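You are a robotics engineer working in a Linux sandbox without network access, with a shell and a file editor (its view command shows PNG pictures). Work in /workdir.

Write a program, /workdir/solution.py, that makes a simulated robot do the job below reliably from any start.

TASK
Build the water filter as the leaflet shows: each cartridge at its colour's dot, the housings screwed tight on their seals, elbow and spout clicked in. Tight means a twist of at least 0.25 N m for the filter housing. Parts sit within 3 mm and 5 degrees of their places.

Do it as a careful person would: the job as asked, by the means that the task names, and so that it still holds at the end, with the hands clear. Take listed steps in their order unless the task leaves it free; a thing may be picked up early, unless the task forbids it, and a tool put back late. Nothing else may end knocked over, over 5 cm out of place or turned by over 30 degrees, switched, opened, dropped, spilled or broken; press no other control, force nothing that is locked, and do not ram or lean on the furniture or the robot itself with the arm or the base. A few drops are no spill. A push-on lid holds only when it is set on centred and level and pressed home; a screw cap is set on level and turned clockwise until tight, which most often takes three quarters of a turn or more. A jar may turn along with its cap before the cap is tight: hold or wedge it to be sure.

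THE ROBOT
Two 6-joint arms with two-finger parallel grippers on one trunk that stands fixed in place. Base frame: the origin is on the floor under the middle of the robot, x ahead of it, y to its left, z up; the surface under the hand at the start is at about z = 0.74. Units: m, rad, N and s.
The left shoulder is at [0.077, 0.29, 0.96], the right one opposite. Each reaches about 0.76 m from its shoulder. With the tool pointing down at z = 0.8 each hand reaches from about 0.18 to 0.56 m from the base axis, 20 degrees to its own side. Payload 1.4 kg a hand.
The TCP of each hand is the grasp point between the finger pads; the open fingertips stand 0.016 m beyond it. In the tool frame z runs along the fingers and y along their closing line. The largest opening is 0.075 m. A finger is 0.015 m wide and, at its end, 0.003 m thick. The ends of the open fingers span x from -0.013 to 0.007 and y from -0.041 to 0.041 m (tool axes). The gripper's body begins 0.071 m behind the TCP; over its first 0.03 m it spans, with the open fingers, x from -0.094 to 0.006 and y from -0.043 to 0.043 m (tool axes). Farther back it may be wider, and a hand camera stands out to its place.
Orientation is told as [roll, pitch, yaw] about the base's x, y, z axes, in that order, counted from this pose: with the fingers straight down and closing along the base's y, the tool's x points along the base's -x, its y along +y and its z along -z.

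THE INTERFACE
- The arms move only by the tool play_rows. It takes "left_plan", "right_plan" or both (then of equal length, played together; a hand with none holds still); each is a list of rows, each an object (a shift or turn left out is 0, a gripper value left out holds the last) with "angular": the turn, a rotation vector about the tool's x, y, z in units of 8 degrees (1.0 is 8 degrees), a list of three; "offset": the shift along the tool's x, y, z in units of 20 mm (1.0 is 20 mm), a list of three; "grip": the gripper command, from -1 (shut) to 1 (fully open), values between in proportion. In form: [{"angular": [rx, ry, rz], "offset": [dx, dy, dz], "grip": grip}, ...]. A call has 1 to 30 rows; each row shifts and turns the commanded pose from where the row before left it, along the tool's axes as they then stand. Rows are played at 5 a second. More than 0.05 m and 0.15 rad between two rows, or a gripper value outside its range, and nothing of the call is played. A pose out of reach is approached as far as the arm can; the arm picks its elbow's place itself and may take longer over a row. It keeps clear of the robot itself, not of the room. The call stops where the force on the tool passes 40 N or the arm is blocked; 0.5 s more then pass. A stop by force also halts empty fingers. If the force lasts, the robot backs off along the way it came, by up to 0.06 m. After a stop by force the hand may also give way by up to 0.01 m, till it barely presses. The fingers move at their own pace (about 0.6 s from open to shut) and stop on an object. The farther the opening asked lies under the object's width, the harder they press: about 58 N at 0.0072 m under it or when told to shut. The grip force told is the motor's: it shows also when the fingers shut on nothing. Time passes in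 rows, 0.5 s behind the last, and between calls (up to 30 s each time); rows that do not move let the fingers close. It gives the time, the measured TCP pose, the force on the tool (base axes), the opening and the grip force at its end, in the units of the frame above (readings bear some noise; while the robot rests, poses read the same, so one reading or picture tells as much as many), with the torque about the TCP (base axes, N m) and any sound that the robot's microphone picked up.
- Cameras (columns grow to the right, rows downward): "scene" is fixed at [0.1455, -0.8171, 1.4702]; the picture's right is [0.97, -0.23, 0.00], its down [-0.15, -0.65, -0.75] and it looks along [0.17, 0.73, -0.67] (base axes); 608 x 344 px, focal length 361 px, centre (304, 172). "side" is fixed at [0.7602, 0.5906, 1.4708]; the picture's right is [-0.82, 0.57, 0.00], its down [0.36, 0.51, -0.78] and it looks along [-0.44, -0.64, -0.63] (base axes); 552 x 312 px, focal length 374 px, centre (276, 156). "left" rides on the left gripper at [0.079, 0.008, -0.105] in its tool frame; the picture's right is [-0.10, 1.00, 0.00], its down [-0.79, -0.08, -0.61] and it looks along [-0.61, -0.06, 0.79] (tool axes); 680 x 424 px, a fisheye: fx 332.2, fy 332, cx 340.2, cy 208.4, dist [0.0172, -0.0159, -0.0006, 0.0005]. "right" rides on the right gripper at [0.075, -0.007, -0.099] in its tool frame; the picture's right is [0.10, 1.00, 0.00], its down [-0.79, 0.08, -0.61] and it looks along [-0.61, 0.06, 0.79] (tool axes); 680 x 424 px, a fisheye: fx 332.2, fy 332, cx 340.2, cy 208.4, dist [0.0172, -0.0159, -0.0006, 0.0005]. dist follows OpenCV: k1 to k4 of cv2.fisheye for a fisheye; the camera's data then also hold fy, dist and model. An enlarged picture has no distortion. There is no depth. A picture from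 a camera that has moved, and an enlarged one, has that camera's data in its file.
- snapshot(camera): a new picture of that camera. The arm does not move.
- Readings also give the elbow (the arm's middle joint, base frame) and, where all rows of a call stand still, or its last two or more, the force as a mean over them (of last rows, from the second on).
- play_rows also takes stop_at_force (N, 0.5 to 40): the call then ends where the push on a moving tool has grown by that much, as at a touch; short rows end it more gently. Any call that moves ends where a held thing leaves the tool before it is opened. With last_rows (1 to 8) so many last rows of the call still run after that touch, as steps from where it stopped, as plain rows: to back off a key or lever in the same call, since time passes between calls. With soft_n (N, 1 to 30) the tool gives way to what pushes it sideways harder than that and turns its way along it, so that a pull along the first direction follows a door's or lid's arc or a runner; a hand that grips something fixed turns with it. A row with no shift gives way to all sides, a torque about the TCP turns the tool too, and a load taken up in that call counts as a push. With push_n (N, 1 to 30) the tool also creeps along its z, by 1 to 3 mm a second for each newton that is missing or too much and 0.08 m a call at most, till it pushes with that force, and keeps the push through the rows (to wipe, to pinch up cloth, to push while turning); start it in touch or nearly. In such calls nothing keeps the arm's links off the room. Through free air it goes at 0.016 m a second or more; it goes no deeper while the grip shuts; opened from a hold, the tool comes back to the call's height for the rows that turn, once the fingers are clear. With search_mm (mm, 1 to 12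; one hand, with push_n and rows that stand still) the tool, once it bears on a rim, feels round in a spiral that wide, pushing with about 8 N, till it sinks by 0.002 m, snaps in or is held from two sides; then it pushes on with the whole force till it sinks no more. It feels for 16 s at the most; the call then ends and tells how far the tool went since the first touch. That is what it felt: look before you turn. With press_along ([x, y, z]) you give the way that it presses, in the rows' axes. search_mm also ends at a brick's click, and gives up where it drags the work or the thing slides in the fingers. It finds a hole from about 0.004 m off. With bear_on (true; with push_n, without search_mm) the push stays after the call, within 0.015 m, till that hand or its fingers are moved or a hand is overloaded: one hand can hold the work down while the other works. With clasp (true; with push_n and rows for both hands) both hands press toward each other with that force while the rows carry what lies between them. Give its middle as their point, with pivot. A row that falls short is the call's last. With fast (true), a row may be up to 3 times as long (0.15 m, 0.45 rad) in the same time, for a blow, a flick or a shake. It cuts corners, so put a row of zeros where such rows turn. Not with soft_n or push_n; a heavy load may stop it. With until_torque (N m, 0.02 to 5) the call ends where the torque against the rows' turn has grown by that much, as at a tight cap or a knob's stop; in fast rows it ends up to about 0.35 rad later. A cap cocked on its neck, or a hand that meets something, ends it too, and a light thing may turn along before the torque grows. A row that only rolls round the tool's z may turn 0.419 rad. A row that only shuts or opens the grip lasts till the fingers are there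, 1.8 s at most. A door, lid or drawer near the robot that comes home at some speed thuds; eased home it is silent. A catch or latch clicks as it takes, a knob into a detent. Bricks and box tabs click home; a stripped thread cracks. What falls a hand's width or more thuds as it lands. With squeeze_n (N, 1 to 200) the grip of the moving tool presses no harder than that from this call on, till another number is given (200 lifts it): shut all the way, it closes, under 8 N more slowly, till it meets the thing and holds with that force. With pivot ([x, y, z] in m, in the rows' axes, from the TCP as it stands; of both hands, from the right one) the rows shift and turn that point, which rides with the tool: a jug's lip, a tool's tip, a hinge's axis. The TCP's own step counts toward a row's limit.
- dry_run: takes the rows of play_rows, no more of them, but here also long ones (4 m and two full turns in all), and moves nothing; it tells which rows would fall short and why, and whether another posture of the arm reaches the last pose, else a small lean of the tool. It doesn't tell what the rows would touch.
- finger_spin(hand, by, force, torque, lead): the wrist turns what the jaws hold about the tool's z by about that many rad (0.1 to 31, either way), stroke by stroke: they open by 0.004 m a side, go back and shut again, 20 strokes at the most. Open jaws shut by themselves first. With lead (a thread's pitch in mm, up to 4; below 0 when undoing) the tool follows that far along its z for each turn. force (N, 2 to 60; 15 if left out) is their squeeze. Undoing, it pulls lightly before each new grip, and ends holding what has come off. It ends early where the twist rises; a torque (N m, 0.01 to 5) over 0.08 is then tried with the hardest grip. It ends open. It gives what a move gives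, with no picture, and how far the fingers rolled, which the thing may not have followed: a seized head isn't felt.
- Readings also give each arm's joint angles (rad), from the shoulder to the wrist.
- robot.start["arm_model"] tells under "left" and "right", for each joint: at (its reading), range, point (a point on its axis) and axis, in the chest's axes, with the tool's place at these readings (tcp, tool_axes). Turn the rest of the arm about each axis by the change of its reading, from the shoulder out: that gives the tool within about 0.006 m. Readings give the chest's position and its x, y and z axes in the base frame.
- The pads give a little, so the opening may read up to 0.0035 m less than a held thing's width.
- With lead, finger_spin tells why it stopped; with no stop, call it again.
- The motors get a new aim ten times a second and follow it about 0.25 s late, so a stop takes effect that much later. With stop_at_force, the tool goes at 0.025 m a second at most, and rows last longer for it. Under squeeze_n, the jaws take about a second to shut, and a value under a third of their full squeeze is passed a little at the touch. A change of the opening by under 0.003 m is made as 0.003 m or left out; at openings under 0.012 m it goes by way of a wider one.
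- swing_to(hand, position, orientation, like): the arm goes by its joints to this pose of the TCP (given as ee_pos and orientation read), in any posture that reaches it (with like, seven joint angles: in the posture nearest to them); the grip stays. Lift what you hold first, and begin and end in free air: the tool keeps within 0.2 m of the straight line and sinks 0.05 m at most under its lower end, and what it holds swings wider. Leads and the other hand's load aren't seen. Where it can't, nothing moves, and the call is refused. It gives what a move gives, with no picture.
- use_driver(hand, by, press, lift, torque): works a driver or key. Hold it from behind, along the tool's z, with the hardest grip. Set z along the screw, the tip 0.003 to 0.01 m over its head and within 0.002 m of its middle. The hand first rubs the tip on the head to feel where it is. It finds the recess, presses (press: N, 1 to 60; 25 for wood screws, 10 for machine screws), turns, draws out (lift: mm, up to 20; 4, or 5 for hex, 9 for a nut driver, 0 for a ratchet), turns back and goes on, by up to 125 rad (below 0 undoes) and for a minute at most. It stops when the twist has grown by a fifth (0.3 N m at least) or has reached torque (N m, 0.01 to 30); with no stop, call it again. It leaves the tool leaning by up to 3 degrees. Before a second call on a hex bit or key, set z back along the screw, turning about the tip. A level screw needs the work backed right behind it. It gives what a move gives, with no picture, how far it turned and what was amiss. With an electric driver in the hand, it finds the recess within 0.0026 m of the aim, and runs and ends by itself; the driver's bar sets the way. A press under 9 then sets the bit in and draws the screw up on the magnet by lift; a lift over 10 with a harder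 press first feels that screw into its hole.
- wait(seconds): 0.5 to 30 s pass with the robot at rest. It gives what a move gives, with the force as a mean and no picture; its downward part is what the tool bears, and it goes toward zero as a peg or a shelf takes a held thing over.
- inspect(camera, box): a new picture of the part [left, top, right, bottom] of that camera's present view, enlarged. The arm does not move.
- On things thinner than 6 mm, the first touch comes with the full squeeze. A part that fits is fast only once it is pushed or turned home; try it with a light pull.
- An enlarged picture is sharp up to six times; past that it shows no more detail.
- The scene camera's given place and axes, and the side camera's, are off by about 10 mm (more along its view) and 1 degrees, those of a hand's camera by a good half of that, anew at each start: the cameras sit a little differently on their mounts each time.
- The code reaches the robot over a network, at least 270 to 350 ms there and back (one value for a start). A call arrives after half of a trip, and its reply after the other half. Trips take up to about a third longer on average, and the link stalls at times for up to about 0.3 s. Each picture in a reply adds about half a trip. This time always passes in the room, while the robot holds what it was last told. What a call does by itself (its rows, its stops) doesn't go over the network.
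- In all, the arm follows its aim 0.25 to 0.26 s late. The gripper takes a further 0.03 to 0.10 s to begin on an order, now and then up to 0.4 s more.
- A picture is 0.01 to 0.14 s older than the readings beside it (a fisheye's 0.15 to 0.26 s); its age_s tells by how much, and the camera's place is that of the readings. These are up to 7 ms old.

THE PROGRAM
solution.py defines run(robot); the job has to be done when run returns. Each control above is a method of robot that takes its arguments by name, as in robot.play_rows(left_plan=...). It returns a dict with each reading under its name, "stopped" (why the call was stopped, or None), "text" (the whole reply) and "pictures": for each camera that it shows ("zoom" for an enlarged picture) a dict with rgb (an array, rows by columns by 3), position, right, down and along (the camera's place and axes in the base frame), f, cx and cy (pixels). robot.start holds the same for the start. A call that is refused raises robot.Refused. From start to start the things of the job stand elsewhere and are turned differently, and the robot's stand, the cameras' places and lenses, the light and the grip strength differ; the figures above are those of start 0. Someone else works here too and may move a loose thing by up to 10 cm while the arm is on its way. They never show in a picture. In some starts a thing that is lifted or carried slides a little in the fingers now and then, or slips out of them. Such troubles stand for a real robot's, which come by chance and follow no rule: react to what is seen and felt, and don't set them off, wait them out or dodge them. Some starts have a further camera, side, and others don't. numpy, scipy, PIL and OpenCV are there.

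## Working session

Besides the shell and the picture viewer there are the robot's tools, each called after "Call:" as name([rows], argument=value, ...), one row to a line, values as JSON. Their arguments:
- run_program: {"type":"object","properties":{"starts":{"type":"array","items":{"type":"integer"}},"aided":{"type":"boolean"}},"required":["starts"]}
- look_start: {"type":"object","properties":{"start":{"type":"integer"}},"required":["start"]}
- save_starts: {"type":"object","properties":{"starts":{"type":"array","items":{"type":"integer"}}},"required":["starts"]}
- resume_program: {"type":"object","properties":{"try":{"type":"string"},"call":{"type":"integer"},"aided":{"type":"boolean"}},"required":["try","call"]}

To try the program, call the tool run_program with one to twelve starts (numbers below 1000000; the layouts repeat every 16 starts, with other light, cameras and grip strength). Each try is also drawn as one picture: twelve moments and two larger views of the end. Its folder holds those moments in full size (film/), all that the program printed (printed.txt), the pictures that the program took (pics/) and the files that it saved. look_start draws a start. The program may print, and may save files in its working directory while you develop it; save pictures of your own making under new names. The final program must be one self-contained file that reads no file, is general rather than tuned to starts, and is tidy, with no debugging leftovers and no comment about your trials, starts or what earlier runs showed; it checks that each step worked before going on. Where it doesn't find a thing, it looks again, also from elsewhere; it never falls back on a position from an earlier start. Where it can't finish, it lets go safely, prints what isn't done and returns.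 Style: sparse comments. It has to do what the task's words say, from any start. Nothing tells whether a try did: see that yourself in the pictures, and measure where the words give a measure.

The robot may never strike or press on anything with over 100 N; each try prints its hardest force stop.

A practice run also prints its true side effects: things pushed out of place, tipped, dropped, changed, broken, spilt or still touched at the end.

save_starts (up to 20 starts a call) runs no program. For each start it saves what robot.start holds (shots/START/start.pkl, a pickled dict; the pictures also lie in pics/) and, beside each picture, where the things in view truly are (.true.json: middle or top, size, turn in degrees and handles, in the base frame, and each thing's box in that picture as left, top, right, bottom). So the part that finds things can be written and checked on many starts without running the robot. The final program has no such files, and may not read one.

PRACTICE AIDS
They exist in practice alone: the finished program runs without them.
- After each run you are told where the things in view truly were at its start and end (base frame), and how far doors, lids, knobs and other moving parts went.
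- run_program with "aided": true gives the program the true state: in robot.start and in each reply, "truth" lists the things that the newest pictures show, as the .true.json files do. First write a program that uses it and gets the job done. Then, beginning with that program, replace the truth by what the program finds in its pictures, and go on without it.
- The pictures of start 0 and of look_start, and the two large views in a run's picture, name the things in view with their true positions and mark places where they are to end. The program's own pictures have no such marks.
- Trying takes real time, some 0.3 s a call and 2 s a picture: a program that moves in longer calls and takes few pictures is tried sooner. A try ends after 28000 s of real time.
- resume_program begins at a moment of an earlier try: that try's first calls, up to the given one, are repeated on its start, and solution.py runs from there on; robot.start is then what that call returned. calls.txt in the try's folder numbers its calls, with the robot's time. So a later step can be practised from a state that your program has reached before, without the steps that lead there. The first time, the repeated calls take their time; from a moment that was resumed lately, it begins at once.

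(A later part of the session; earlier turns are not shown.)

```bash
cd /workdir && cat src/f_rig.py src/e_parts.py
```

```text
# ---------------------------------------------------------------- moving

class Trouble(Exception):
    """A step did not go as planned."""


class Stopped(Trouble):
    """The robot ended a move at a force or a torque."""


class Short(Trouble):
    """The robot did not go all the way."""


class Lost(Trouble):
    """A thing is not where it was taken to be."""

    def __init__(self, thing, why='is not where it was'):
        super().__init__(f'the {thing.name} {why}')
        self.thing = thing


class Rig:
    """The robot's controls, in terms of true poses."""

    def __init__(self, robot):
        self.robot = robot
        self.left, self.right = self.arms = [Arm(name, robot.start) for name in HANDS]
        self.rng = np.random.default_rng(1)
        self.heard = ''

    def other(self, arm):
        return self.right if arm is self.left else self.left

    def call(self, control, moving=None, **arguments):
        try:
            reply = getattr(self.robot, control)(**arguments)
        except self.robot.Refused as refusal:
            raise Trouble(f'{control} was refused: {refusal}')
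        self.heard += str(reply.get('heard', ''))
        stopped = reply.get('stopped') or ''
        if 'left_ee_pos' in reply:
            for arm in self.arms:
                arm.read(reply)
        if stopped and moving:
            moving.aim, moving.sense, moving.torque = moving.reading.copy(), np.zeros(6), np.zeros(6)
        for arm in self.arms:
            if arm.held and (arm.width < 0.4 * arm.span or arm is moving and 'left the tool' in stopped):
                part, arm.held = arm.held, None
                part.T = shift(arm.T[:3, 3] * [1, 1, 0]) @ part.rests[0][0]
                raise Lost(part, 'slipped out of the fingers')
        if stopped and moving:
            raise Stopped(f'the {moving.name} arm was {stopped}')
        return reply

    def rows(self, arm, aims):
        T = arm.chain.fk(np.vstack([arm.aim, aims]))
        steps = inv(T[:-1]) @ T[1:]
        return [{'offset': (D[:3, 3] / 0.02).tolist(), 'angular': (rotvec(D) / np.radians(8)).tolist()}
                for D in steps]

    def split(self, arm, aims, step, turn):
        """The same way in rows that are no longer than this."""
        out, last = [], arm.aim
        for aim in aims:
            T = arm.chain.fk(np.linspace(last, aim, 9))
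            D = inv(T[:-1]) @ T[1:]
            size = max(lengths(D[:, :3, 3]).max() / step, lengths(rotvec(D)).max() / turn)
            out.extend(np.linspace(last, aim, int(8 * size) + 2)[1:])
            last = aim
        return np.array(out)

    def play(self, arm, aims, step=0.035, turn=0.135, **options):
        """Commands these joint angles one after the other."""
        aims = self.split(arm, aims, step, turn)
        for first in range(0, len(aims), 30):
            part = aims[first:first + 30]
            rows, arm.aim = self.rows(arm, part), part[-1]
            reply = self.call('play_rows', arm, **{arm.name + '_plan': rows}, **options)
            if 'out of reach' in reply['text']:
                arm.aim = arm.reading + np.clip(arm.aim - arm.reading, -BAND, BAND)
                raise Short(f'the {arm.name} arm fell short')
        return reply

    def follow(self, arm, way, free=True, torque=0.0, **options):
        """Goes along true joint angles, leading each joint by its friction and by the torque that it is to give.

        free: nothing is touched, so what the arm falls short by is made up for in the next move.
        """
        way = np.atleast_2d(way)
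        if np.isnan(way).any():
            raise Trouble(f'a pose is out of reach of the {arm.name} arm')
        aims, last = [], arm.q
        for q, arm.torque in zip(way, np.broadcast_to(torque, way.shape)):
            moved = np.abs(q - last) > 0.0015
            arm.sense, last = np.where(moved, np.sign(q - last), arm.sense), np.where(moved, q, last)
            aims.append(q - arm.error(q, arm.sense) + arm.sense * BAND + arm.torque / STIFFNESS)
        reply = self.play(arm, aims, **options)
        if free:
            arm.aim = arm.aim + 0.6 * np.clip(arm.q - way[-1], -0.04, 0.04)
        return reply

    def line(self, arm, goal, step=0.012, turn=0.1, **options):
        start = arm.T
        distance, angle = gap(start, goal)
        n = int(max(distance / step, angle / turn)) + 1
        return self.follow(arm, arm.chain.ik(blend(start, goal, np.arange(1, n + 1) / n)), **options)

    def settle(self, arm, goal, way, within=0.001, point=(0, 0, 0), tries=4):
        """Comes up to a pose along this way again and again, till this point of the tool is where goal has it."""
        q, aim = arm.chain.ik(goal), apply(goal, point)
        run_up = q - arm.chain.ik(shift(-0.005 * way) @ goal)
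        run_up = np.where(run_up < 0, -1, 1) * np.maximum(np.abs(run_up), BAND)
        for _ in range(tries):
            miss = apply(arm.T, point) - aim
            if norm(miss - 0.6 * way * (way @ miss)) < within and gap(arm.T, goal)[1] < 0.015:
                break
            self.follow(arm, q - run_up * np.array([[1], [1], [0.5], [0]]))
        return norm(apply(arm.T, point) - aim)

    def grip(self, arm, width, squeeze=200):
        row = {'grip': float(np.clip(2 * width / OPEN - 1, -1, 1))}
        return self.call('play_rows', arm, **{arm.name + '_plan': [row]}, squeeze_n=squeeze)

    def look(self, arm, at=None, size=0.1):
        """A picture of the hand's camera; with at, enlarged to show size metres round that point."""
        camera = arm.T @ arm.mount
        if at is None:
            pic = self.call('snapshot', camera=arm.name)['pictures'][arm.name]
        else:
            p = apply(inv(camera), at)
            half = np.clip(arm.lens.f[0] * np.arctan(size / norm(p)), 40, 190)
            middle = np.clip(arm.lens.pixel(p), half, [arm.lens.w - half, arm.lens.h - half])
            part = [int(round(v)) for v in np.r_[middle - half, middle + half]]
            pic = self.call('inspect', camera=arm.name, box=part)['pictures']['zoom']
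        view = View(pic)
        view.arm, view.reading, view.sense, view.width, view.T = arm, arm.reading, arm.sense, arm.width, camera
        block_gripper(view, inv(arm.mount), arm.width)
        other = self.other(arm)
        block_gripper(view, inv(camera) @ other.T, other.width)
        places, radii = other.balls(other.q, load=np.zeros((0, 4)))
        block_balls(view, places[radii > 0.014], radii[radii > 0.014])
        return view


# ---------------------------------------------------------------- the things

def upright(z=0.0):
    return shift([0, 0, TABLE + z])


def lying(middle, height, side=1, slope=0.0):
    """On its side, with this point of it over the origin."""
    return upright(height) @ spin(side * np.pi / 2, EX) @ spin(slope, EX) @ shift(-np.asarray(middle, float))


def both(axis):
    return [axis, -axis]


def about(axis, first):
    return turned(first, axis, np.radians(np.arange(0, 360, 30)))


def pinches(points, closings, along, angles, depths, width, cost=0.0):
    """Holds that close along these axes: rows of the tool's pose in the part's frame, the width, and a cost.

    At angle 0 the fingers point against along; depth is how far beyond the TCP the point lies.
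    """
    points, closings, along = np.atleast_2d(points), np.atleast_2d(closings), np.asarray(along, float)
    i, k, angle, depth = grid(np.arange(len(closings)), np.arange(len(points)), np.radians(angles), depths)
    poses = frame(-along, np.cross(closings[i], -along), points[k]) @ spin(angle, EY) @ shift(0.001 * EX - depth[:, None] * EZ)
    return np.c_[poses.reshape(-1, 16), np.full(len(k), width), cost + 3000 * depth ** 2]


class Holds:
    def __init__(self, *rows):
        self.rows = np.vstack(rows)
        self.poses, self.width, self.cost = self.rows[:, :16].reshape(-1, 4, 4), self.rows[:, 16], self.rows[:, 17]

    def moved(self, T):
        return Holds(np.c_[(T @ self.poses).reshape(-1, 16), self.rows[:, 16:]])

    def costing(self, cost):
        return Holds(np.c_[self.rows[:, :17], cost])

    def clear_of(self, solids):
        """Those in which the shut fingers touch nothing else of the part, and from which they get clear of it."""
        places, radii = hand_balls(0.03)
        free = np.min([solid.distance(apply(backed(self.poses), places)) - radii for solid in solids], (0, 2)) > 0.01
        for z, side in zip(*grid(np.linspace(0.0165, -0.07, 30), [0.5, -0.5])):
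            far = np.interp(-z, -FINGER[:, 0], FINGER[:, 2]) - 0.0015
            pad = apply(self.poses, np.linspace([far, 0, z], [FINGER_FRONT + 0.0015, 0, z], 12))
            pad += side * (self.width[:, None, None] + 0.002) * self.poses[:, None, :3, 1]
            free &= np.min([solid.distance(pad) for solid in solids], (0, 2)) > 0
        return Holds(self.rows[free])


class Thing:
    """Something in the room: T is its pose, or None while it isn't known.

    rests: the poses in which it can lie at the origin, each with how far it may be turned either way.
    """
    solids, rests, colour, reach, sure = [], [], None, 0.03, 0.6

    def __init__(self, name):
        self.name, self.T, self.mounted = name, None, False

    @property
    def middle(self):
        return apply(inv(self.rests[0][0]), [0, 0, self.rests[0][0][2, 3]])


class Leaflet(Thing):
    SLOPE, WIDE, LONG = 0.63, 0.21, 0.327
    CARD = spin(SLOPE, EY)
    solids = [box([0, -WIDE, 0], [0.004, WIDE, LONG]).moved(CARD), box([0.03, -WIDE, 0], [0.3, WIDE, 0.03])]
    rests, reach = [(upright(), 0.7)], 0.21

    def outline(self, eye):
        o, t = Outline(eye), np.linspace(0.02, 0.98, 40)[:, None]
        up = self.CARD[:3, 2]
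        o.add(EY * self.WIDE * (2 * t - 1), EY, -up, LIGHT)
        for side in (1, -1):
            o.add(side * self.WIDE * EY + up * self.LONG * t[:24], up, side * EY, ANY)
        return o.table()


class Rest(Thing):
    coloured = [box([-0.125, y, 0], [0.125, y + 0.009, 0.009]) for y in (-0.019, 0.01)]
    solids = coloured + [box([x, -0.01, 0], [x + 0.012, 0.01, 0.012]) for x in (-0.125, 0.113)]
    rests, reach, colour = [(upright(), np.pi / 2)], 0.13, 'wood'

    def outline(self, eye):
        o = Outline(eye)
        for y, side in ((0.019, 1), (0.01, -1), (-0.01, 1), (-0.019, -1)):
            z = 0.001 if side * (eye[1] - y) > 0 else 0.0085
            o.add([[x, y, z] for x in np.linspace(-0.11, 0.11, 16)], EX, side * EY, WOOD)
            for end in (1, -1):
                z = 0.001 if end * eye[0] > 0.125 else 0.0085
                o.add([[0.125 * end, y - side * d, z] for d in (0.002, 0.004)], EY, end * EX, WOOD)
        return o.table()


class Part(Thing):
    """A thing to fit: its z axis points up, from its lower end, once it is in its seat (a pose on the base).

    It comes down from rise above the seat and is let go at hover above it, with this lean.
    """
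    round, squeeze, play, room, foot, push = True, 40, 0.016, 0.0005, 0.008, 0
    seat, rise, hover, lean, done = None, 0.03, 0.0, np.eye(4), False
    give = [0.0003, 0.0003, 0.002, 0.02, 0.02, 0.1]

    def standings(self, views, seat):
        """The poses that it may have on its seat; it differs from one of them by about give."""
        return [seat]

    def balls_from(self, grasp):
        return np.hstack([apply(inv(grasp), self.balls[:, :3]), self.balls[:, 3:]])


def ball_ring(z, radius, r, n):
    a = np.arange(n) * 2 * np.pi / n
    return np.stack(np.broadcast_arrays((radius - r) * np.cos(a), (radius - r) * np.sin(a), z, r), 1)


def ball_row(a, b, r):
    places = np.linspace(a, b, int(norm(np.subtract(b, a)) / (1.3 * r)) + 2)
    return np.hstack([places, np.full((len(places), 1), r)])


class Seal(Part):
    OUTER, INNER, HIGH = 0.0285, 0.0245, 0.004
    balls = ball_ring(HIGH / 2, OUTER, 0.002, 16)
    solids = [rod(a[:3], b[:3], 0.002) for a, b in zip(balls, np.roll(balls, 1, 0))]
    rests, colour, coloured = [(upright(0.009), 0), (upright(), 0)], 'red', solids
    holds = Holds(pinches([0.0265, 0, 0.002], both(EX), EZ, range(-50, 30, 5), [0.0105, 0.012], 0.004))
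    squeeze, play, rise, hover, foot = 15, 0.013, 0.035, 0.025, 0.02
    HELD = np.array([0.0265, 0, 0.002])
    lean = shift(HELD) @ spin(-0.29, EY) @ shift(-HELD)
    give = [0.001, 0.001, 0.003, 0.08, 0.08, 1e-6]

    def standings(self, views, seat):
        return [seat, red_ring(views, raised(seat, 0.008), ball_ring(self.HIGH / 2, self.HELD[0], 0, 24)[:, :3])]

    def outline(self, eye):
        o = Outline(eye)
        o.rim(EZ * (self.HIGH - 0.0003), self.OUTER, EZ, RED, 40)
        o.rim(EZ * 0.0003, self.OUTER, -EZ, RED, 40)
        for z, side in zip((self.HIGH - 0.0003, 0.0003), ('near', 'far') if eye[2] > 0 else ('far', 'near')):
            o.circle(EZ * z, self.INNER, RED, 40, EZ, side, hole=True)
        return o.table()


class Cartridge(Part):
    RADIUS, LONG = 0.0189, 0.098
    solids = [rod(0 * EZ, LONG * EZ, RADIUS)]
    balls = np.vstack([ball_row(EZ * RADIUS, EZ * (LONG - RADIUS), RADIUS), ball_ring(0.006, RADIUS, 0.006, 6),
                       ball_ring(LONG - 0.006, RADIUS, 0.006, 6)])
    rests, reach = [(upright(), 0), (lying(EZ * LONG / 2, RADIUS), np.pi / 2)], 0.055
    holds = Holds(*(pinches(EZ * z, EX, EZ, range(-180, 180, 10), [0.0, 0.006], 2 * 0.0189, cost)
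                    for z, cost in ((0.078, 0), (0.086, 0.1), (0.06, 0.2), (0.035, 0.5), (0.018, 0.5))))
    foot, shade, give = RADIUS, None, [0.0015, 0.0015, 0.002, 0.015, 0.015, 1e-6]

    def standings(self, views, seat):
        return [seat, raised(seat, PEG_TOP - BOSS_TOP)]

    def outline(self, eye):
        o, tint = Outline(eye), GREEN if self.shade == 'green' else ANY
        o.flanks(0 * EZ, EZ * self.LONG, self.RADIUS, tint, 16)
        for z, axis in ((0, -EZ), (self.LONG, EZ)):
            o.rim(EZ * z, self.RADIUS, axis, tint, 28, ANY)
            if unit(eye - EZ * z) @ axis > 0.3:
                o.circle(EZ * z, 0.0087, ANY, 14)
        return o.table()


class Housing(Part):
    COLLAR, COLLAR_TOP, RADIUS, LONG = 0.0292, 0.02, 0.028, 0.117
    solids = [rod(EZ * COLLAR_TOP, EZ * LONG, RADIUS), rod(0 * EZ, EZ * COLLAR_TOP, COLLAR)]
    balls = np.vstack([ball_row(EZ * COLLAR, EZ * (LONG - RADIUS), RADIUS), ball_ring(0.008, COLLAR, 0.008, 8),
                       ball_ring(LONG - 0.009, RADIUS, 0.009, 8)])
    rests = [(lying(EZ * LONG / 2, 0.0287, 1, 0.012), np.pi / 2), (lying(EZ * LONG / 2, 0.0287, -1, -0.012), np.pi / 2),
             (upright(), 0), (upright(LONG) @ spin(np.pi, EX), 0)]
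    colour, coloured, reach = 'clear', solids[:1], 0.07
    holds = Holds(*(pinches(EZ * z, EX, EZ, range(-180, 180, 10), [0.0, 0.007], 2 * 0.028, cost)
                    for z, cost in ((0.095, 0), (0.075, 0.1), (0.055, 0.3), (0.035, 0.5))))
    rise, hover, foot, wound = 0.12, 0.0055, COLLAR, 0.0
    give = [0.0007, 0.0007, 0.002, 0.02, 0.02, 1e-6]

    def standings(self, views, seat):
        return [seat, raised(seat, self.hover)]

    def outline(self, eye):
        o, top = Outline(eye), EZ * self.COLLAR_TOP
        o.rim(0 * EZ, self.COLLAR, -EZ, ANY, 36, ANY)
        o.rim(top, self.COLLAR, EZ, LIGHT, 36, ANY)
        o.flanks(0 * EZ, top, self.COLLAR, ANY, 4)
        o.solid(EZ * 0.001, top, self.COLLAR - 0.002)
        if unit(eye - top)[2] > 0.2:
            o.circle(top, 0.0247, ANY, 20)
        o.faint = True
        o.flanks(top, EZ * 0.112, self.RADIUS, ANY, 18)
        if unit(eye - EZ * self.LONG)[2] > 0.55:
            o.rim(EZ * 0.112, self.RADIUS, EZ, ANY, 28)
        else:
            o.rim(EZ * self.LONG, 0.0248, EZ, ANY, 28)
        return o.table()


STEM_R, STEM_LONG = 0.005, 0.018


class Elbow(Part):
    RADIUS, LONG, BRANCH, OUTLET = 0.008, 0.046, 0.037, 0.022
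    solids = [rod(EZ * STEM_LONG, EZ * LONG, RADIUS), rod(0 * EZ, EZ * STEM_LONG, STEM_R),
              rod(EZ * BRANCH, [OUTLET + 0.002, 0, BRANCH], RADIUS)]
    balls = np.vstack([ball_row(EZ * STEM_R, EZ * STEM_LONG, STEM_R), ball_row(EZ * 0.025, EZ * 0.039, RADIUS),
                       ball_row([0.008, 0, BRANCH], [0.017, 0, BRANCH], RADIUS)])
    rests = [(lying([0.008, 0, 0.023], 0.008, side), np.pi) for side in (1, -1)]
    round, colour, coloured = False, 'blue', solids
    AROUND, DEPTHS = range(-180, 180, 10), [0.003, 0.007, 0.01, 0.0125]
    holds = Holds(
        pinches([[0, 0, 0.036], [0.008, 0, 0.037]], both(EY), EZ, AROUND, DEPTHS, 0.016),
        pinches([0.008, 0, 0.037], both(EX), EZ, AROUND, DEPTHS, 0.032, 0.1),
        pinches(EZ * 0.024, about(EZ, EX), EZ, AROUND, DEPTHS, 0.016, 0.3),
        pinches([0.016, 0, 0.037], about(EX, EY), EX, AROUND, DEPTHS, 0.016, 0.5),
        pinches(EZ * 0.007, about(EZ, EX), EZ, AROUND, DEPTHS, 0.01, 0.4),
        pinches(EZ * LONG / 2, both(EZ), EX, AROUND, DEPTHS, LONG, 0.3)).clear_of(solids)
    play, push, seat = 0.012, 10, shift(PORTS['elbow'] + EZ * PLATE[2]) @ spin(np.pi)

    def outline(self, eye):
        o, fork, r = Outline(eye), EZ * self.BRANCH, self.RADIUS
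        for a, b, radius, n in ((EZ * 0.0015, EZ * STEM_LONG, STEM_R, 8), (EZ * STEM_LONG, EZ * 0.045, r, 10),
                                (fork + EX * 0.003, fork + EX * self.OUTLET, r, 8)):
            o.flanks(a, b, radius, BLUE, n)
            o.solid(a, b, radius - 0.0003)
        o.solid(fork, fork + EX * (self.OUTLET + 0.002), 0.006)
        o.rim(0 * EZ, 0.0038, -EZ, BLUE, 12)
        o.rim(EZ * STEM_LONG, r, -EZ, BLUE, 16)
        o.rim(EZ * self.LONG, 0.006, EZ, BLUE, 14)
        o.rim(fork + EX * self.OUTLET, r, EX, BLUE, 16)
        return o.table()


class Spout(Part):
    TUBE, COLLAR, BEND, STRAIGHT = 0.006, 0.0075, 0.042, 0.141
    ARC = EX * BEND + EZ * STRAIGHT + turned(-EX * BEND, EY, np.linspace(0, np.pi, 25)[:, None].ravel())
    NOZZLE = EX * 2 * BEND + EZ * np.array([[0.12], [0.131]])
    PIECES = [(EZ * 0.03, EZ * STRAIGHT, TUBE), (EZ * 0.001, EZ * STEM_LONG, STEM_R), (EZ * STEM_LONG, EZ * 0.03, COLLAR),
              (NOZZLE[0], NOZZLE[1], COLLAR), (NOZZLE[1], ARC[-1], TUBE), *zip(ARC[:-1:4], ARC[4::4], [TUBE] * 6)]
    solids = [rod(*piece) for piece in PIECES]
    balls = np.vstack([ball_row(EZ * STEM_R, EZ * STEM_LONG, STEM_R), ball_row(EZ * 0.025, EZ * STRAIGHT, COLLAR),
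                       np.c_[ARC[2::2], [TUBE] * 12], np.c_[NOZZLE + EZ * 0.004, [COLLAR] * 2]])
    rests = [(lying([0.042, 0, 0.095], 0.007, side, 0.01 * side), np.pi) for side in (1, -1)]
    round, reach, sure = False, 0.11, 0.5
    holds = Holds(*(pinches(EZ * z, about(EZ, EX), EZ, range(-150, 160, 10), [0.004, 0.0105], 0.012, cost)
                    for z, cost in ((0.045, 0), (0.07, 0.1), (0.1, 0.3), (0.13, 0.5)))).clear_of(solids)
    push, seat = 10, shift(PORTS['spout'] + EZ * PLATE[2])

    def outline(self, eye):
        o = Outline(eye)
        for z in (STEM_LONG, 0.03):
            o.circle(EZ * z, self.COLLAR, ANY, 12, side='near')
        o.faint = True
        for (a, b, r), n in zip(self.PIECES, (24, 8, 4, 3, 2)):
            o.flanks(a, b, r, ANY, n)
            o.solid(a, b, r - 0.0005)
        for a, b in zip(self.ARC[:-1], self.ARC[1:]):
            o.flanks(a, b, self.TUBE, ANY, 1)
        o.rim(0 * EZ, 0.004, -EZ, ANY, 12)
        o.rim(self.NOZZLE[0], self.COLLAR, -EZ, ANY, 12)
        return o.table()


class Base(Thing):
    solids = ([box(-PLATE * [1, 1, 0], PLATE)] + [rod(p, p + EZ * PORT_TOP, PORT_R) for p in PORTS.values()]
              + [rod(p, p + EZ * z, r) for p in SEATS for z, r in ((BOSS_TOP, BOSS_R), (PEG_TOP, PEG_R))])
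    rests, reach = [(upright(), np.pi / 2)], 0.185

    def outline(self, eye):
        return base_outline(eye)
```

```bash
cd /workdir && cat src/g_map.py src/d_shapes.py; cat tmp/ev.py tmp/mkch.py tmp/lib.py tmp/ed.py
```

```text
# ---------------------------------------------------------------- finding things on the table

# Each colour: its tint against the table's, and the range in which that begins to count.
COLOURS = {'red': (RED, 0.2, 0.6), 'blue': (BLUE, 0.2, 0.6), 'wood': (WOOD, 0.05, 0.3),
           'clear': (BLUE, -0.04, 0.12)}


class Chart:
    """Level maps of the work area, put together from several pictures."""
    STEP, LEVELS = 0.003, TABLE + np.array([0.002, 0.01, 0.028, 0.098, 0.114])
    X, Y = np.arange(0.09, 0.84, STEP), np.arange(-0.72, 0.72, STEP)

    def __init__(self, views):
        self.views = []
        self.sums = np.zeros((len(self.LEVELS), len(self.X), len(self.Y), 3 + len(COLOURS)), np.float32)
        self.add(views)

    def add(self, views):
        for view in views:
            uv, weight = self.cells(view, TABLE)
            light = np.log(sample(view.soft, uv) + 8)[weight > 0.1]
            view.table = np.median(light, 0) if len(light) > 200 else np.log(np.median(view.soft, (0, 1)) + 8)
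            edges = view.edges()
            for z, sums in zip(self.LEVELS, self.sums):
                uv, weight = self.cells(view, z, 1)
                shown = weight > 0
                if shown.any():
                    a, b = (unit(np.gradient(uv, axis=k)[shown]) for k in (0, 1))
                    xx, xy, yy = sample(edges, uv[shown]).T
                    form = lambda a, b: (xx * a[:, 0] * b[:, 0] + yy * a[:, 1] * b[:, 1]
                                         + xy * (a[:, 0] * b[:, 1] + a[:, 1] * b[:, 0]))
                    colour = np.log(sample(view.soft, uv[shown]) + 8) - view.table
                    maps = [np.ones(len(a)), form(a, a) - form(b, b), 2 * form(a, b)]
                    maps += [ramp(colour @ tint, low, high) for tint, low, high in COLOURS.values()]
                    sums[shown] += (np.array(maps) * weight[shown]).T
            self.views.append(view)

    def cells(self, view, z, every=6):
        x, y = self.X[::every], self.Y[::every]
        world = np.stack(np.broadcast_arrays(x[:, None], y, z), -1)
        p = apply(inv(view.T), world)
        depth = lengths(p)
        uv = view.pixel(p)
        steep = (view.T[2, 3] - z) / depth
        return uv, view.clear(uv, depth) * np.minimum(1, 0.35 / depth) ** 2 * np.clip(2 * steep - 0.6, 0, 1)

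    def layer(self, level, name):
        """The pictures' mean at a level: of the direction of edges (as a doubled angle), or of a colour."""
        sums = self.sums[level]
        return sums[..., 1 + ['cos', 'sin', *COLOURS].index(name)] / (sums[..., 0] + 0.15)

    def match(self, thing, T):
        """For each cell: how well the maps agree with the thing standing there as T has it at the origin."""
        rows = thing.outline(apply(inv(T), [0, 0, 3.0]))
        p, t = apply(T, rows[:, :3]), rows[:, 3:6] @ T[:3, :3].T
        level = np.abs(self.LEVELS - np.median(p[rows[:, 12] > 0, 2])).argmin()
        keep = (rows[:, 12] > 0) & (np.abs(p[:, 2] - self.LEVELS[level]) < 0.022)
        n = int(thing.reach / self.STEP) + 8
        at, angle = tuple(np.round(p[keep, :2].T / self.STEP).astype(int) + n), 2 * np.arctan2(t[keep, 1], t[keep, 0])
        fit = lambda name, kernel: cv2.filter2D(self.layer(level, name), -1, kernel.astype(np.float32),
                                                borderType=cv2.BORDER_CONSTANT)
        cos, sin = np.zeros((2, 2 * n + 1, 2 * n + 1))
        np.add.at(cos, at, -np.cos(angle) / len(angle))
        np.add.at(sin, at, -np.sin(angle) / len(angle))
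        score = fit('cos', cos) + fit('sin', sin)
        if not thing.colour:
            return score
        s = np.arange(-n, n + 1) * self.STEP
        cells = np.stack(np.broadcast_arrays(s[:, None], s, apply(T, thing.middle)[2]), -1)
        d = np.min([solid.moved(T).distance(cells) for solid in thing.coloured], 0)
        core, ring, side = d < 0.001, (d > 0.004) & (d < 0.018), cells[..., :2] @ unit(T[:2, 0])
        around = np.maximum(*[fit(thing.colour, half / half.sum()) for half in (ring & (side > 0), ring & (side < 0))])
        return np.sqrt(np.maximum(fit(thing.colour, core / core.sum()) - around, 0) * np.maximum(score + 0.25, 0))

    def guesses(self, thing, free=None):
        """The likeliest poses of a thing, best first; the cells that are free may change on the way."""
        poses, best = [], np.zeros((len(thing.rests), len(self.X), len(self.Y)))
        index = best.astype(int)
        for n, (rest, turn) in enumerate(thing.rests):
            poses.append(spin(np.linspace(-turn, turn, int(2 * turn * thing.reach / 0.006) + 1)) @ rest)
            for k, T in enumerate(poses[-1]):
                score = self.match(thing, T)
                index[n][score > best[n]], best[n] = k, np.maximum(score, best[n])
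        while True:
            if free is not None:
                best *= free
            k, i, j = np.unravel_index(best.argmax(), best.shape)
            yield float(best[k, i, j]), shift([self.X[i], self.Y[j], 0]) @ poses[k][index[k][i, j]]
            best[k, np.hypot(self.X[:, None] - self.X[i], self.Y - self.Y[j]) < min(0.7 * thing.reach + 0.01, 0.06)] = 0


def shown_points(view, T, outline):
    X = inv(view.T) @ T
    return place_outline(view, X, outline(inv(X)[:3, 3]))[2].sum() * min(1, 0.3 / norm(X[:3, 3]))


def find_base(views):
    """The base's pose as one of the pictures has it, or None."""
    best = 0.5, None
    guesses = islice(Chart(views).guesses(Base('base')), 4)
    for guess in [T @ spin(flip) for _, T in guesses for flip in (0, np.pi)]:
        for view in sorted(views, key=lambda v: -shown_points(v, guess, base_outline))[:3]:
            for yaw in (0, -0.08, 0.08):
                X, fit = sight_base(view, guess @ spin(yaw))
                if fit.count > 100 and fit.share > best[0]:
                    T = view.T @ X
                    best = fit.share, shift([*T[:2, 3], TABLE]) @ spin(np.arctan2(T[1, 0], T[0, 0]))
        if best[0] > 0.8:
            break
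    return best[1]


def sight(thing, view, T, spread):
    """A fit of one picture that moves a lying thing along the table; the rest is the camera's error."""
    middle = shift(apply(T, thing.middle))
    before, after = inv(view.T) @ middle, inv(middle) @ T
    fit = Fit([(view, thing.outline, lambda x: before @ nudge(x) @ after)],
              [spread, spread, 0.0012, 0.006, 0.006, min(spread / thing.reach, 0.15)])
    reach = np.clip(2.5 * spread * 332 / norm(before[:3, 3]), 4, 16)
    return fit.search(reach).search(reach / 2).refine((2, 2))


def locate(thing, views, T, spread=0.005, most=4):
    """How well the pictures show a thing that lies about at T, and where they have it."""
    shown = np.array([shown_points(view, T, thing.outline) for view in views])
    best = [views[k] for k in np.argsort(-shown)[:most] if shown[k] > max(0.4 * shown.max(), 8)]
    if not best:
        return 0.0, T
    for _ in range(3):
        fits = [sight(thing, view, T, spread) for view in best]
        x, share = np.array([fit.x for fit in fits]), np.array([fit.share for fit in fits])
        agree = np.ones(len(fits))
        for _ in range(3):
            weight = share ** 4 * agree + 1e-9
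            mean = weight @ x / weight.sum()
            agree = 1 / (1 + (lengths((x - mean) * [1, 1, 0, 0, 0, thing.reach]) / 0.006) ** 4)
        middle = shift(apply(T, thing.middle))
        T = middle @ flat_move(mean[[0, 1, 5]]) @ inv(middle) @ T
        if norm(mean * [1, 1, 0, 0, 0, thing.reach]) < 0.6 * spread:
            break
    return float(np.mean(share * agree)), T


def red_ring(views, T, points):
    """The pose near T in which these points of a ring fall on red in all the pictures."""
    rng, maps = np.random.default_rng(0), []
    for view in views:
        red = np.log(view.soft + 8) @ np.float32(RED)
        maps.append(cv2.distanceTransform(np.uint8(red < np.median(red) + 0.35), cv2.DIST_L2, 3) / view.f[0])
    x = rng.normal(size=(4000, 6)) * [0.008, 0.008, 0.006, 0.25, 0.25, 0]
    for far in np.geomspace(0.005, 0.0015, 6):
        poses, cost = T @ pose(rot(x[:, 3:]), x[:, :3]), 0
        for view, distances in zip(views, maps):
            p = apply(inv(view.T) @ poses, points)
            uv, depth = view.pixel(p), lengths(p)
            cost += np.where(view.clear(uv, depth), np.minimum(sample(distances, uv) * depth / far, 1), 0.5).mean(1)
        best = x[np.argsort(cost)[:30]]
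        x = np.vstack([best, best[rng.integers(30, size=1500)] + rng.normal(size=(1500, 6)) * far * [0.4, 0.4, 0.4, 15, 15, 0]])
    return T @ nudge(best[0])


def colour_at(views, points):
    """The middling colour of these points against the table's."""
    seen = [np.zeros((1, 3))]
    for view in views:
        p = apply(inv(view.T), points)
        uv, depth = view.pixel(p), lengths(p)
        ok = view.clear(uv, depth) & (depth < 0.5)
        if ok.any():
            seen.append(np.log(sample(view.soft, uv[ok]) + 8) - view.table)
    return np.median(np.vstack(seen), 0)


def colour_names(colours):
    """Which of three colours is the green, the white and the black one."""
    green = int(np.argmax([c @ GREEN for c in colours]))
    white = max((k for k in range(3) if k != green), key=lambda k: colours[k].sum())
    return ['green' if k == green else 'white' if k == white else 'black' for k in range(3)]


def footprint(things, margin=0.0):
    """The cells of a chart that these things stand on."""
    cells = np.stack(np.broadcast_arrays(Chart.X[:, None], Chart.Y, TABLE + 0.004), -1)
    taken = np.zeros(cells.shape[:2], bool)
    for thing in things:
        for solid in thing.solids:
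            solid = solid.moved(thing.T)
            cells[..., 2] = solid.T[2, 3]
            taken |= solid.distance(cells) < margin
    return taken


def behind(outline, T, things, grow=0.001):
    """The outline of a thing at T, less what these things hide."""
    rods = [solid.moved(inv(T) @ thing.T) for thing in things for solid in thing.solids if len(solid.half) == 2]

    def shape(eye):
        rows = outline(eye)
        for solid in rods:
            a, b = apply(solid.T, [-EZ * solid.half[1], EZ * solid.half[1]])
            rows[hidden(rows[:, :3], eye, a, b, solid.half[0] + grow), 12] = 0
        return rows
    return shape


# ---------------------------------------------------------------- the parts

PLATE = np.array([0.175, 0.055, 0.03])
SEATS = np.array([[-0.092, 0.008, 0], [0, 0.008, 0], [0.092, 0.008, 0]])
PORTS = {'elbow': np.array([-0.152, 0.008, 0]), 'spout': np.array([0.152, 0.008, 0])}
BOSS_R, BOSS_TOP, PEG_R, PEG_TOP = 0.024, 0.046, 0.0068, 0.06
PORT_R, PORT_TOP, DOT_Y = 0.0109, 0.048, -0.038

# Finger: depth z, thickness, and how far it flares away from the camera.
FINGER = np.array([[0.0154, 0.0022, -0.005], [0.011, 0.0033, -0.0087], [0.003, 0.0047, -0.0173],
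                   [-0.005, 0.0061, -0.024], [-0.013, 0.0077, -0.0302], [-0.027, 0.0136, -0.0412],
                   [-0.042, 0.0199, -0.06], [-0.056, 0.026, -0.097], [-0.071, 0.027, -0.097]])
FINGER_FRONT = 0.006


def finger_outline(eye, width):
    o = Outline(eye)
    z = np.linspace(0.0135, -0.04, 30)
    at = lambda z, col: np.interp(-z, -FINGER[:, 0], FINGER[:, col])
    for s in (1, -1):
        front = np.stack([0 * z + FINGER_FRONT, s * (width / 2 + at(z, 1)), z], 1)
        far = np.stack([at(z, 2), s * (width / 2 + 0.035 * (0.016 - z)), z], 1)[:24]
        o.add(front, unit(np.gradient(front, axis=0)), s * EY, DARK)
        o.add(far, unit(np.gradient(far, axis=0)), -s * EY, DARK)
        o.add([[0.005, s * (width / 2 + t), FINGER[0, 0]] for t in np.linspace(0.0006, 0.0016, 4)], EY, EZ, DARK)
    return o.table()


def block(view, X, corners, grow=3):
    """Notes that the hull of these points hides what lies behind it."""
    p = apply(X, corners)
    if p[:, 2].min() < 0.005:
        return
    mask = np.zeros((view.h, view.w), np.uint8)
    hull = cv2.convexHull(np.clip(view.pixel(p), -3000, 3000).astype(np.int32))
    cv2.fillConvexPoly(mask, hull, 1)
    cv2.polylines(mask, [hull], True, 1, int(2 * grow * view.zoom) + 1)
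    depth = lengths(p).mean() - 0.012
    view.blocked[mask > 0] = np.minimum(view.blocked[mask > 0], depth)


def block_gripper(view, X, width):
    for s in (1, -1):
        for pair in zip(FINGER[:-1], FINGER[1:]):
            block(view, X, [[x, s * (width / 2 + y), z] for z, t, far in pair
                            for x in (FINGER_FRONT, far) for y in (0, t)])
    for y in np.arange(-0.06, 0.06, 0.02):
        block(view, X, [[x, y + d, z] for x in (0.008, -0.09) for d in (0, 0.02) for z in (-0.056, -0.095)])


def block_balls(view, places, radii):
    corners = np.stack(grid(*[[-0.6, 0.6]] * 3), 1)
    for place, r in zip(places, radii):
        block(view, inv(view.T), place + r * np.vstack([corners, np.eye(3), -np.eye(3)]))


def plate_edges(o):
    half, bevel = PLATE * [1, 1, 0.5], 0.005
    middle = EZ * half[2]
    for a, n in ((0, 40), (1, 14)):
        b, axis = 1 - a, np.eye(3)[a]
        for sb in (1, -1):
            for sz in (1, -1):
                p = np.zeros((n, 3))
                p[:, a] = np.linspace(-1, 1, n) * (half[a] - 0.012)
                p[:, b], p[:, 2] = sb * (half[b] - bevel), sz * (half[2] - bevel)
                e = (o.eye - middle - p[0]) * (1 - axis)
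                k = min(bevel / norm(e), 1.0)
                outs = [k * unit(e) + s * np.sqrt(1 - k * k) * np.cross(axis, unit(e)) for s in (1, -1)]
                out = max(outs, key=lambda v: min(v[b] * sb, v[2] * sz))
                o.add(p + middle + bevel * out, axis, out, LIGHT, min(out[b] * sb, out[2] * sz) >= 0)


def base_outline(eye):
    o, top = Outline(eye), PLATE[2]
    plate_edges(o)
    for seat in SEATS:
        o.circle([seat[0], DOT_Y, top], 0.0089, DARK, 16)
        o.lathe(seat, [(BOSS_R, top), (BOSS_R, 0.0428), (0.0224, BOSS_TOP)], DARK, 36, [2])
        o.flanks(seat + EZ * top, seat + EZ * 0.043, BOSS_R - 0.0002, DARK, 3)
        o.solid(seat + EZ * top, seat + EZ * 0.045, 0.0215)
        o.lathe(seat, [(PEG_R, BOSS_TOP), (PEG_R, 0.058), (0.0051, PEG_TOP)], ANY, 10)
        o.flanks(seat + EZ * BOSS_TOP, seat + EZ * 0.058, PEG_R, ANY, 3)
        o.solid(seat + EZ * top, seat + EZ * 0.059, 0.0058)
    for name, tint in (('elbow', BLUE), ('spout', ANY)):
        port = PORTS[name]
        o.lathe(port, [(PORT_R, top), (PORT_R, PORT_TOP)], tint, 24)
        o.flanks(port + EZ * top, port + EZ * PORT_TOP, PORT_R, tint, 5)
        o.circle(port + EZ * PORT_TOP, 0.0066, ANY, 10)
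        o.solid(port + EZ * top, port + EZ * (PORT_TOP - 0.001), PORT_R - 0.0007)
    return o.table()
exec(open('/workdir/tmp/lib.py').read())
src=open('src/g_map.py').read()
def mk(expr):
    s=src[src.index('class Chart'):src.index('def shown_points')]
    a=s.index('        cos, sin = np.zeros'); b=s.index('        if not thing.colour')
    s=s[:a]+'''        out = rows[keep, 6:9] @ T[:3, :3].T
        side = np.round(angle_about(EZ, T[:3, 0] if abs(T[2, 0]) < 0.7 else T[:3, 2], out) / (np.pi / 2)) % 4
        scores = []
        for k in np.unique(side):
            cos, sin = np.zeros((2, 2 * n + 1, 2 * n + 1))
            np.add.at(cos, at, -np.cos(angle) * (side == k) / (side == k).sum())
            np.add.at(sin, at, -np.sin(angle) * (side == k) / (side == k).sum())
            scores.append(fit('cos', cos) + fit('sin', sin))
        S=np.sort(scores,0); score=S.mean(0); geo=np.prod(np.clip(S,0.01,0.3),0)**(1/len(S))
'''+s[b:]
    s=s.replace('return np.sqrt(np.maximum(fit(thing.colour, core / core.sum()) - around, 0) * np.maximum(score + 0.25, 0))','tint=fit(thing.colour, core / core.sum()) - around; return '+expr)
    d=dict(globals()); exec(s,d); return d['Chart']
EXPR=sys.argv[1:]
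for f in sorted(glob.glob('tmp/ch/*.pkl')):
    run,m,sums,th=pickle.load(open(f,'rb')); c=ck(sorted(glob.glob(run+'/ck*'))[0])
    H=[np.array(t['centre']) for t in th if 'housing' in t['name']]
    line=run[-2:]
    for e in EXPR:
        C=mk(e); ch=C.__new__(C); ch.sums=sums.astype(np.float32)
        known=[t for t in [c.base,c.leaflet,*c.cartridges,*c.seals,c.elbow] if t.T is not None]
        free=~footprint(known,.008)&(ch.X[:,None]>.16)&(np.abs(ch.Y)<.66); ranks=[]; left=list(H); bad=[]
        for k,(s,g) in enumerate(islice(ch.guesses(c.housings[0],free),30)):
            p=apply(g,c.housings[0].middle); d=[norm((p-h)[:2]) for h in left]
            if min(d)<.02 and abs(p[2]-left[np.argmin(d)][2])<.01:
                left.pop(np.argmin(d)); ranks.append((k,round(s,2))); x=Housing('x'); x.T=g; free[footprint([x],.012)]=False
                if not left: break
            else: bad.append(np.round(p*100).astype(int).tolist())
        line+=' | %-12s'%(' '.join(str(k) for k,s in ranks)+' X'*len(left))
    print(line,str(bad[:3]).replace(' ',''),flush=True)
exec(open('/workdir/tmp/lib.py').read())
import os
os.makedirs('tmp/ch',exist_ok=True)
for run in sorted(glob.glob('runs/04[68]_start*'))[int(sys.argv[1])::2]:
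    if os.path.exists('tmp/ch/'+run[5:]+'.pkl'): continue
    try:
        c=ck(sorted(glob.glob(run+'/ck*'))[0]); log=pickle.load(open(run+'/log.pkl','rb'))
    except Exception as e: print(run,e); continue
    m=[int(l.split(']')[0][1:]) for l in open(run+'/note.txt') if l[0]=='[' and ('missing' in l or 'CHECKPOINT' in l)][0]
    V=views_from(run,c,0,m); ch=Chart(V)
    th={}
    for v in V:
        for t in v.truth or []: th[t['name'],tuple(t['centre'])]=t
    pickle.dump((run,m,ch.sums.astype(np.float16),list(th.values())),open('tmp/ch/'+run[5:]+'.pkl','wb')); print(run,len(V),flush=True)
import pickle,glob,json,time,sys
exec(''.join(open('/workdir/src/'+f).read() for f in sorted(__import__('os').listdir('/workdir/src')) if f[1]=='_'))
np.set_printoptions(precision=4,suppress=True,linewidth=200)
def draw(fit,sc=1.0,ims=None):
    out=[]
    for k,(view,place,rows,uv,n) in enumerate(fit.outlines()):
        im=cv2.resize(view.rgb[:,:,::-1].copy(),None,fx=sc,fy=sc,interpolation=cv2.INTER_CUBIC) if ims is None else ims[k]
        if len(rows):
          d,g=best_edges(*edge_peaks(view,uv,n,rows,2*view.zoom**.5),0,2*view.zoom**.5)
          for p,dd,gg in zip(uv,d,g):
            cv2.circle(im,tuple(int(round(((a+.5)*sc-.5)*4)) for a in p),5,(0,255,0) if abs(dd)<1.2 and gg>0.25 else (0,0,255),-1,cv2.LINE_AA,2)
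        out.append(im)
    return out
def mont(ims,cols=2,name='tmp/m.png',sc=1):
    h=max(i.shape[0] for i in ims); w=max(i.shape[1] for i in ims)
    ims=[cv2.copyMakeBorder(i,0,h-i.shape[0],0,w-i.shape[1],0) for i in ims]
    while len(ims)%cols: ims.append(ims[0]*0)
    m=np.vstack([np.hstack(ims[i:i+cols]) for i in range(0,len(ims),cols)])
    cv2.imwrite(name,cv2.resize(m,None,fx=sc,fy=sc,interpolation=cv2.INTER_AREA))
def toolT(d,h): return pose(Rotation.from_euler('xyz',d[h+'_orientation']).as_matrix()@DOWN,d[h+'_ee_pos'])

def oldviews(run,arms):
    out=[]
    for l in pickle.load(open(run+'/log.pkl','rb'))['log']:
        if l['cam'] not in HANDS: continue
        a=arms[HANDS.index(l['cam'])]; a.read(l['read']); v=View(l['pic']); v.arm,v.reading,v.width,v.tag,v.truth=a,a.reading.copy(),a.width,l['tag'],l['truth']; out.append(v)
    return out
def unpack(d,arms):
    v=View.__new__(View); v.__dict__.update(d); v.rgb=cv2.imdecode(d['rgb'],1); v.arm=arms[HANDS.index(d['arm'])]
    v.blocked=np.full((v.h,v.w),9.,np.float16); v.sense=getattr(v,'sense',np.zeros(6))
    block_gripper(v,inv(v.arm.mount),v.width); return v
def survey(run):
    D=pickle.load(open(run+'/survey.pkl','rb')); arms=[Arm(h,D['start']) for h in HANDS]
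    th={}
    for ts in D['truth']:
        for t in ts or []: th[t['name'],tuple(t['centre'])]=t
    return arms,[unpack(d,arms) for d in D['views']],list(th.values()),D

def calibrated(run):
    import os
    arms,V,th,D=survey(run); f=run+'/cal2.pkl'
    if not os.path.exists(f):
        for a in arms: fit_mount(a,[v for v in V if v.arm is a][:6])
        for v in V: v.T=camera_pose(v)
        c=Cell.__new__(Cell); c.arms=arms; S={}; B=c.learn(V,S,D['B']); B=c.learn(V,S,B)
        pickle.dump(([(a.offset,a.flex,a.mount,a.chain.__dict__,a.fingers) for a in arms],B),open(f,'wb'))
    C,B=pickle.load(open(f,'rb'))
    for a,c in zip(arms,C):
        a.offset,a.flex,a.mount,_,a.fingers=c; a.chain=Chain.__new__(Chain); a.chain.__dict__.update(c[3])
    for v in V: v.T=camera_pose(v); v.blocked[:]=9; block_gripper(v,inv(v.arm.mount),v.width)
    b=[t for t in th if 'base' in t['name']][0]; G=B@inv(pose(rot(EZ*np.radians(b['yaw'])),b['centre'][:2]+[.74]))
    for t in th: t['p']=apply(G,t['centre']); t['a']=np.radians(t['yaw'])+np.arctan2(G[1,0],G[0,0])
    return arms,V,th,B

def offline(run,cls=None):
    """a planner with things placed from the survey pictures (cached)"""
    import os
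    arms,V,th,B=calibrated(run); D=pickle.load(open(run+'/survey.pkl','rb'))
    class R: start=D['start']
    c=(cls or Planner)(R); c.left,c.right=c.arms=arms; c.base.T=B; f=run+'/things.pkl'
    for a in arms: a.reading=c.parked(a); a.width=OPEN
    if not os.path.exists(f):
        c.close_looks=lambda *a:V; c.scan=lambda *a:[]
        try: c.search(V)
        except Trouble as e: print(e)
        dots = apply(B, SEATS * [1, 0, 0] + [0, DOT_Y, PLATE[2]])
        print(run,colour_names([colour_at(V, d + ball_ring(0, 0.004, 0, 5)[:, :3]) for d in dots]),end=' ')
        sh=colour_names([colour_at(V, apply(k.T, ball_ring(0.085, 0.0135, 0, 8)[:, :3])) for k in c.cartridges])
        for k,s in zip(c.cartridges,sh): k.name=s+' '+k.name
        for t in c.things[1:]:
            if t.T is not None:
                m=apply(t.T,t.middle if t is not c.leaflet else [.0965,0,0]); print(round(1000*min(norm((m-u['p'])[:2]) for u in th if t.name.split()[0] in u['name'])),end=' ')
        print(flush=True)
        pickle.dump([(t.name,t.T) for t in c.things],open(f,'wb'))
    for t,(n,T) in zip(c.things,pickle.load(open(f,'rb'))): t.name,t.T=n,T
    c.unseen=[]
    return c
RUNS=sorted(glob.glob('runs/009_start*'))+sorted(glob.glob('runs/010_start*'))
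def zooms(f):
    D=pickle.load(open(f,'rb')); A=[type('A',(),dict(mount=D['mount'][h],name=h)) for h in HANDS]
    return [unpack(d,A) for d in D['views']],D
NOFILE=1
exec(open('/workdir/src/dev1.py').read())
def note(*a): print(*a)
def ck(f,cls=None): return load(cls or globals().get('Job',Hands),None,open(f,'rb').read())
def ck_at(run,n):
    """state at call n: the checkpoint before it, with the arms as the log has them"""
    f=[x for x in sorted(glob.glob(run+'/ck*')) if int(x[-8:-4])<=n][-1]; c=ck(f)
    for l in pickle.load(open(run+'/log.pkl','rb')):
        if l['n']>n: break
        if 'left_ee_pos' in l['r']:
            for a in c.arms: a.read(l['r'])
        if 'aim' in l: a=getattr(c,l['arm']); a.aim=l['aim']; a.trim=np.zeros(6)
    NCALL[0]=n; return c
def keep(c,name):
    import os
    save(c); os.replace(f'ck{NCALL[0]:04d}.pkl',name)
def views_from(run,c,a,b,kinds=('snapshot',)):
    """the hand pictures of calls a..b, posed with c's calibration"""
    from PIL import Image
    files=sorted(f for f in glob.glob(run+'/pics/*.png') if not f.split('/')[-1].startswith('000')); out=[]; k=0
    sense={h:np.zeros(6) for h in HANDS}; last={}
    keepstate=[(x.reading,x.width,x.trim,x.torque) for x in c.arms]
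    for l in pickle.load(open(run+'/log.pkl','rb')):
        if l['name'] not in('snapshot','inspect'): continue
        f=files[k]; k+=1
        if not(a<=l['n']<=b) or l['name'] not in kinds or l['k']['camera'] not in HANDS: continue
        pic=json.load(open(f[:-4]+'.json')); pic['rgb']=np.array(Image.open(f).convert('RGB'))
        for x in c.arms: x.trim=np.zeros(6); x.torque=np.zeros(6)
        arm=getattr(c,l['k']['camera']); v=View(pic)
        rd=LASTREAD(run,l['n'])
        for x in c.arms: x.read(rd)
        v.arm,v.reading,v.sense,v.width,v.n,v.truth=arm,arm.reading,np.zeros(6),arm.width,l['n'],l['r'].get('truth')
        v.T=camera_pose(v); block_gripper(v,inv(arm.mount),arm.width); o=c.other(arm); block_gripper(v,inv(v.T)@o.T,o.width)
        P,R=o.balls(o.q,load=np.zeros((0,4))); block_balls(v,P[R>.014],R[R>.014]); out.append(v)
    for x,s in zip(c.arms,keepstate): x.reading,x.width,x.trim,x.torque=s
    return out
_L={}
def LASTREAD(run,n):
    if run not in _L: _L[run]=pickle.load(open(run+'/log.pkl','rb'))
    return [l['r'] for l in _L[run] if l['n']<=n and 'left_ee_pos' in l['r']][-1]
def sub(f,a,b):
    f='/workdir/src/'+f; s=open(f).read(); assert s.count(a)==1,(f,a,s.count(a)); open(f,'w').write(s.replace(a,b))
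def cut(f,a,b,new):
    """replace from a up to (not including) b; b None: to the end"""
    f='/workdir/src/'+f; s=open(f).read(); assert s.count(a)==1,(f,a,s.count(a)); i=s.index(a); j=len(s) if b is None else s.index(b,i+1); open(f,'w').write(s[:i]+new+s[j:])
```

```bash
cd /workdir && cp -r src tmp/src_bak4 && grep -h -A0 "on base \(elbow\|spout\)\|DONE \(elbow\|spout\)\|^\[[0-9]*\] left" runs/048_start{48,50,51,52,53,56,58,63}/note.txt | grep -B2 "DONE \(elbow\|spout\)" | cut -c1-190 | grep -v "^--" | head -70
```

```text
[896] on base elbow [0.78] 95 [ -152.0117     8.0225    30.571      0.1572     0.1042 -3110.0819]
[897] DONE elbow [('blue inlet elb', [-160.2, 7.1, 54.0], -93.0, [0.032, 0.016, 0.046])]
[967] on base spout [0.65] 124 [151.9661   8.0292  28.3569  -3.7818   7.3916 -14.0624]
[968] DONE spout [('swan-neck spou', [194.0, 7.9, 125.0], -95.0, [0.099, 0.015, 0.189])]
[716] on base elbow [0.76] 105 [ -151.986      8.064     30.5658     1.4314    -2.5303 -3133.1982]
[717] DONE elbow [('blue inlet elb', [-160.0, 7.0, 54.0], -90.0, [0.032, 0.016, 0.046])]
[833] on base spout [0.76] 76 [152.0025   7.9854  30.2705   3.0512   2.5511  45.1148]
[834] DONE spout [('swan-neck spou', [191.4, 21.7, 125.0], -69.0, [0.099, 0.015, 0.189])]
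[603] on base elbow [0.51] 95 [ -152.0153     7.9025    30.3638    13.4147     8.176  -3101.5917]
[604] DONE elbow [('blue inlet elb', [-159.8, 7.8, 54.0], 61.0, [0.032, 0.016, 0.046])]
[844] on base spout [0.56] 234 [152.0922   7.9762  30.2791   6.6981   2.381   -1.1003]
[845] DONE spout [('swan-neck spou', [194.1, 7.0, 125.0], 58.0, [0.099, 0.015, 0.189])]
[583] on base elbow [0.57] 107 [-152.0361    8.0293   30.5618    2.2757   -7.6686 3120.9815]
[584] DONE elbow [('blue inlet elb', [-159.9, 6.8, 54.0], -89.0, [0.032, 0.016, 0.046])]
[646] on base spout [0.71] 196 [152.1566   8.1986  30.5632  -6.6082   7.7255   4.3248]
[647] DONE spout [('swan-neck spou', [194.2, 9.6, 125.0], -88.0, [0.099, 0.015, 0.189])]
[823] on base elbow [0.71] 98 [ -152.0225     7.9815    30.4257    -1.0413    -3.8527 -3140.1421]
[824] DONE elbow [('blue inlet elb', [-160.5, 7.7, 54.0], -104.0, [0.032, 0.016, 0.046])]
[935] on base spout [0.57] 229 [151.8904   7.9394  31.1826   1.6799 -13.5241   7.1648]
[936] DONE spout [('swan-neck spou', [193.4, 8.3, 125.0], -105.0, [0.099, 0.015, 0.189])]
[716] on base elbow [0.63] 101 [-152.1362    8.0461   30.5141    7.6038   -4.0495 3134.8444]
[717] DONE elbow [('blue inlet elb', [-159.3, 9.0, 53.0], -74.0, [0.032, 0.016, 0.046])]
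[843] on base elbow [0.71] 95 [ -152.091      8.0298    30.4085     5.5171    10.4313 -3135.7157]
[844] DONE elbow [('blue inlet elb', [-160.6, 9.1, 54.0], 104.0, [0.032, 0.016, 0.046])]
[896] on base spout [0.59] 164 [151.8684   8.0566  29.4572 -18.0272  -8.7582   6.9261]
[897] DONE spout [('swan-neck spou', [193.3, 6.4, 125.0], 104.0, [0.099, 0.015, 0.189])]
[616] on base elbow [0.74] 101 [ -151.9409     7.972     30.4758     3.569     -1.6218 -3130.6291]
[617] DONE elbow [('blue inlet elb', [-160.1, 7.8, 54.0], -83.0, [0.032, 0.016, 0.046])]
[697] on base spout [0.66] 184 [152.0003   7.8609  30.3309   9.7031  -1.6218   3.05  ]
[698] DONE spout [('swan-neck spou', [194.0, 8.8, 125.0], -84.0, [0.099, 0.015, 0.189])]
```

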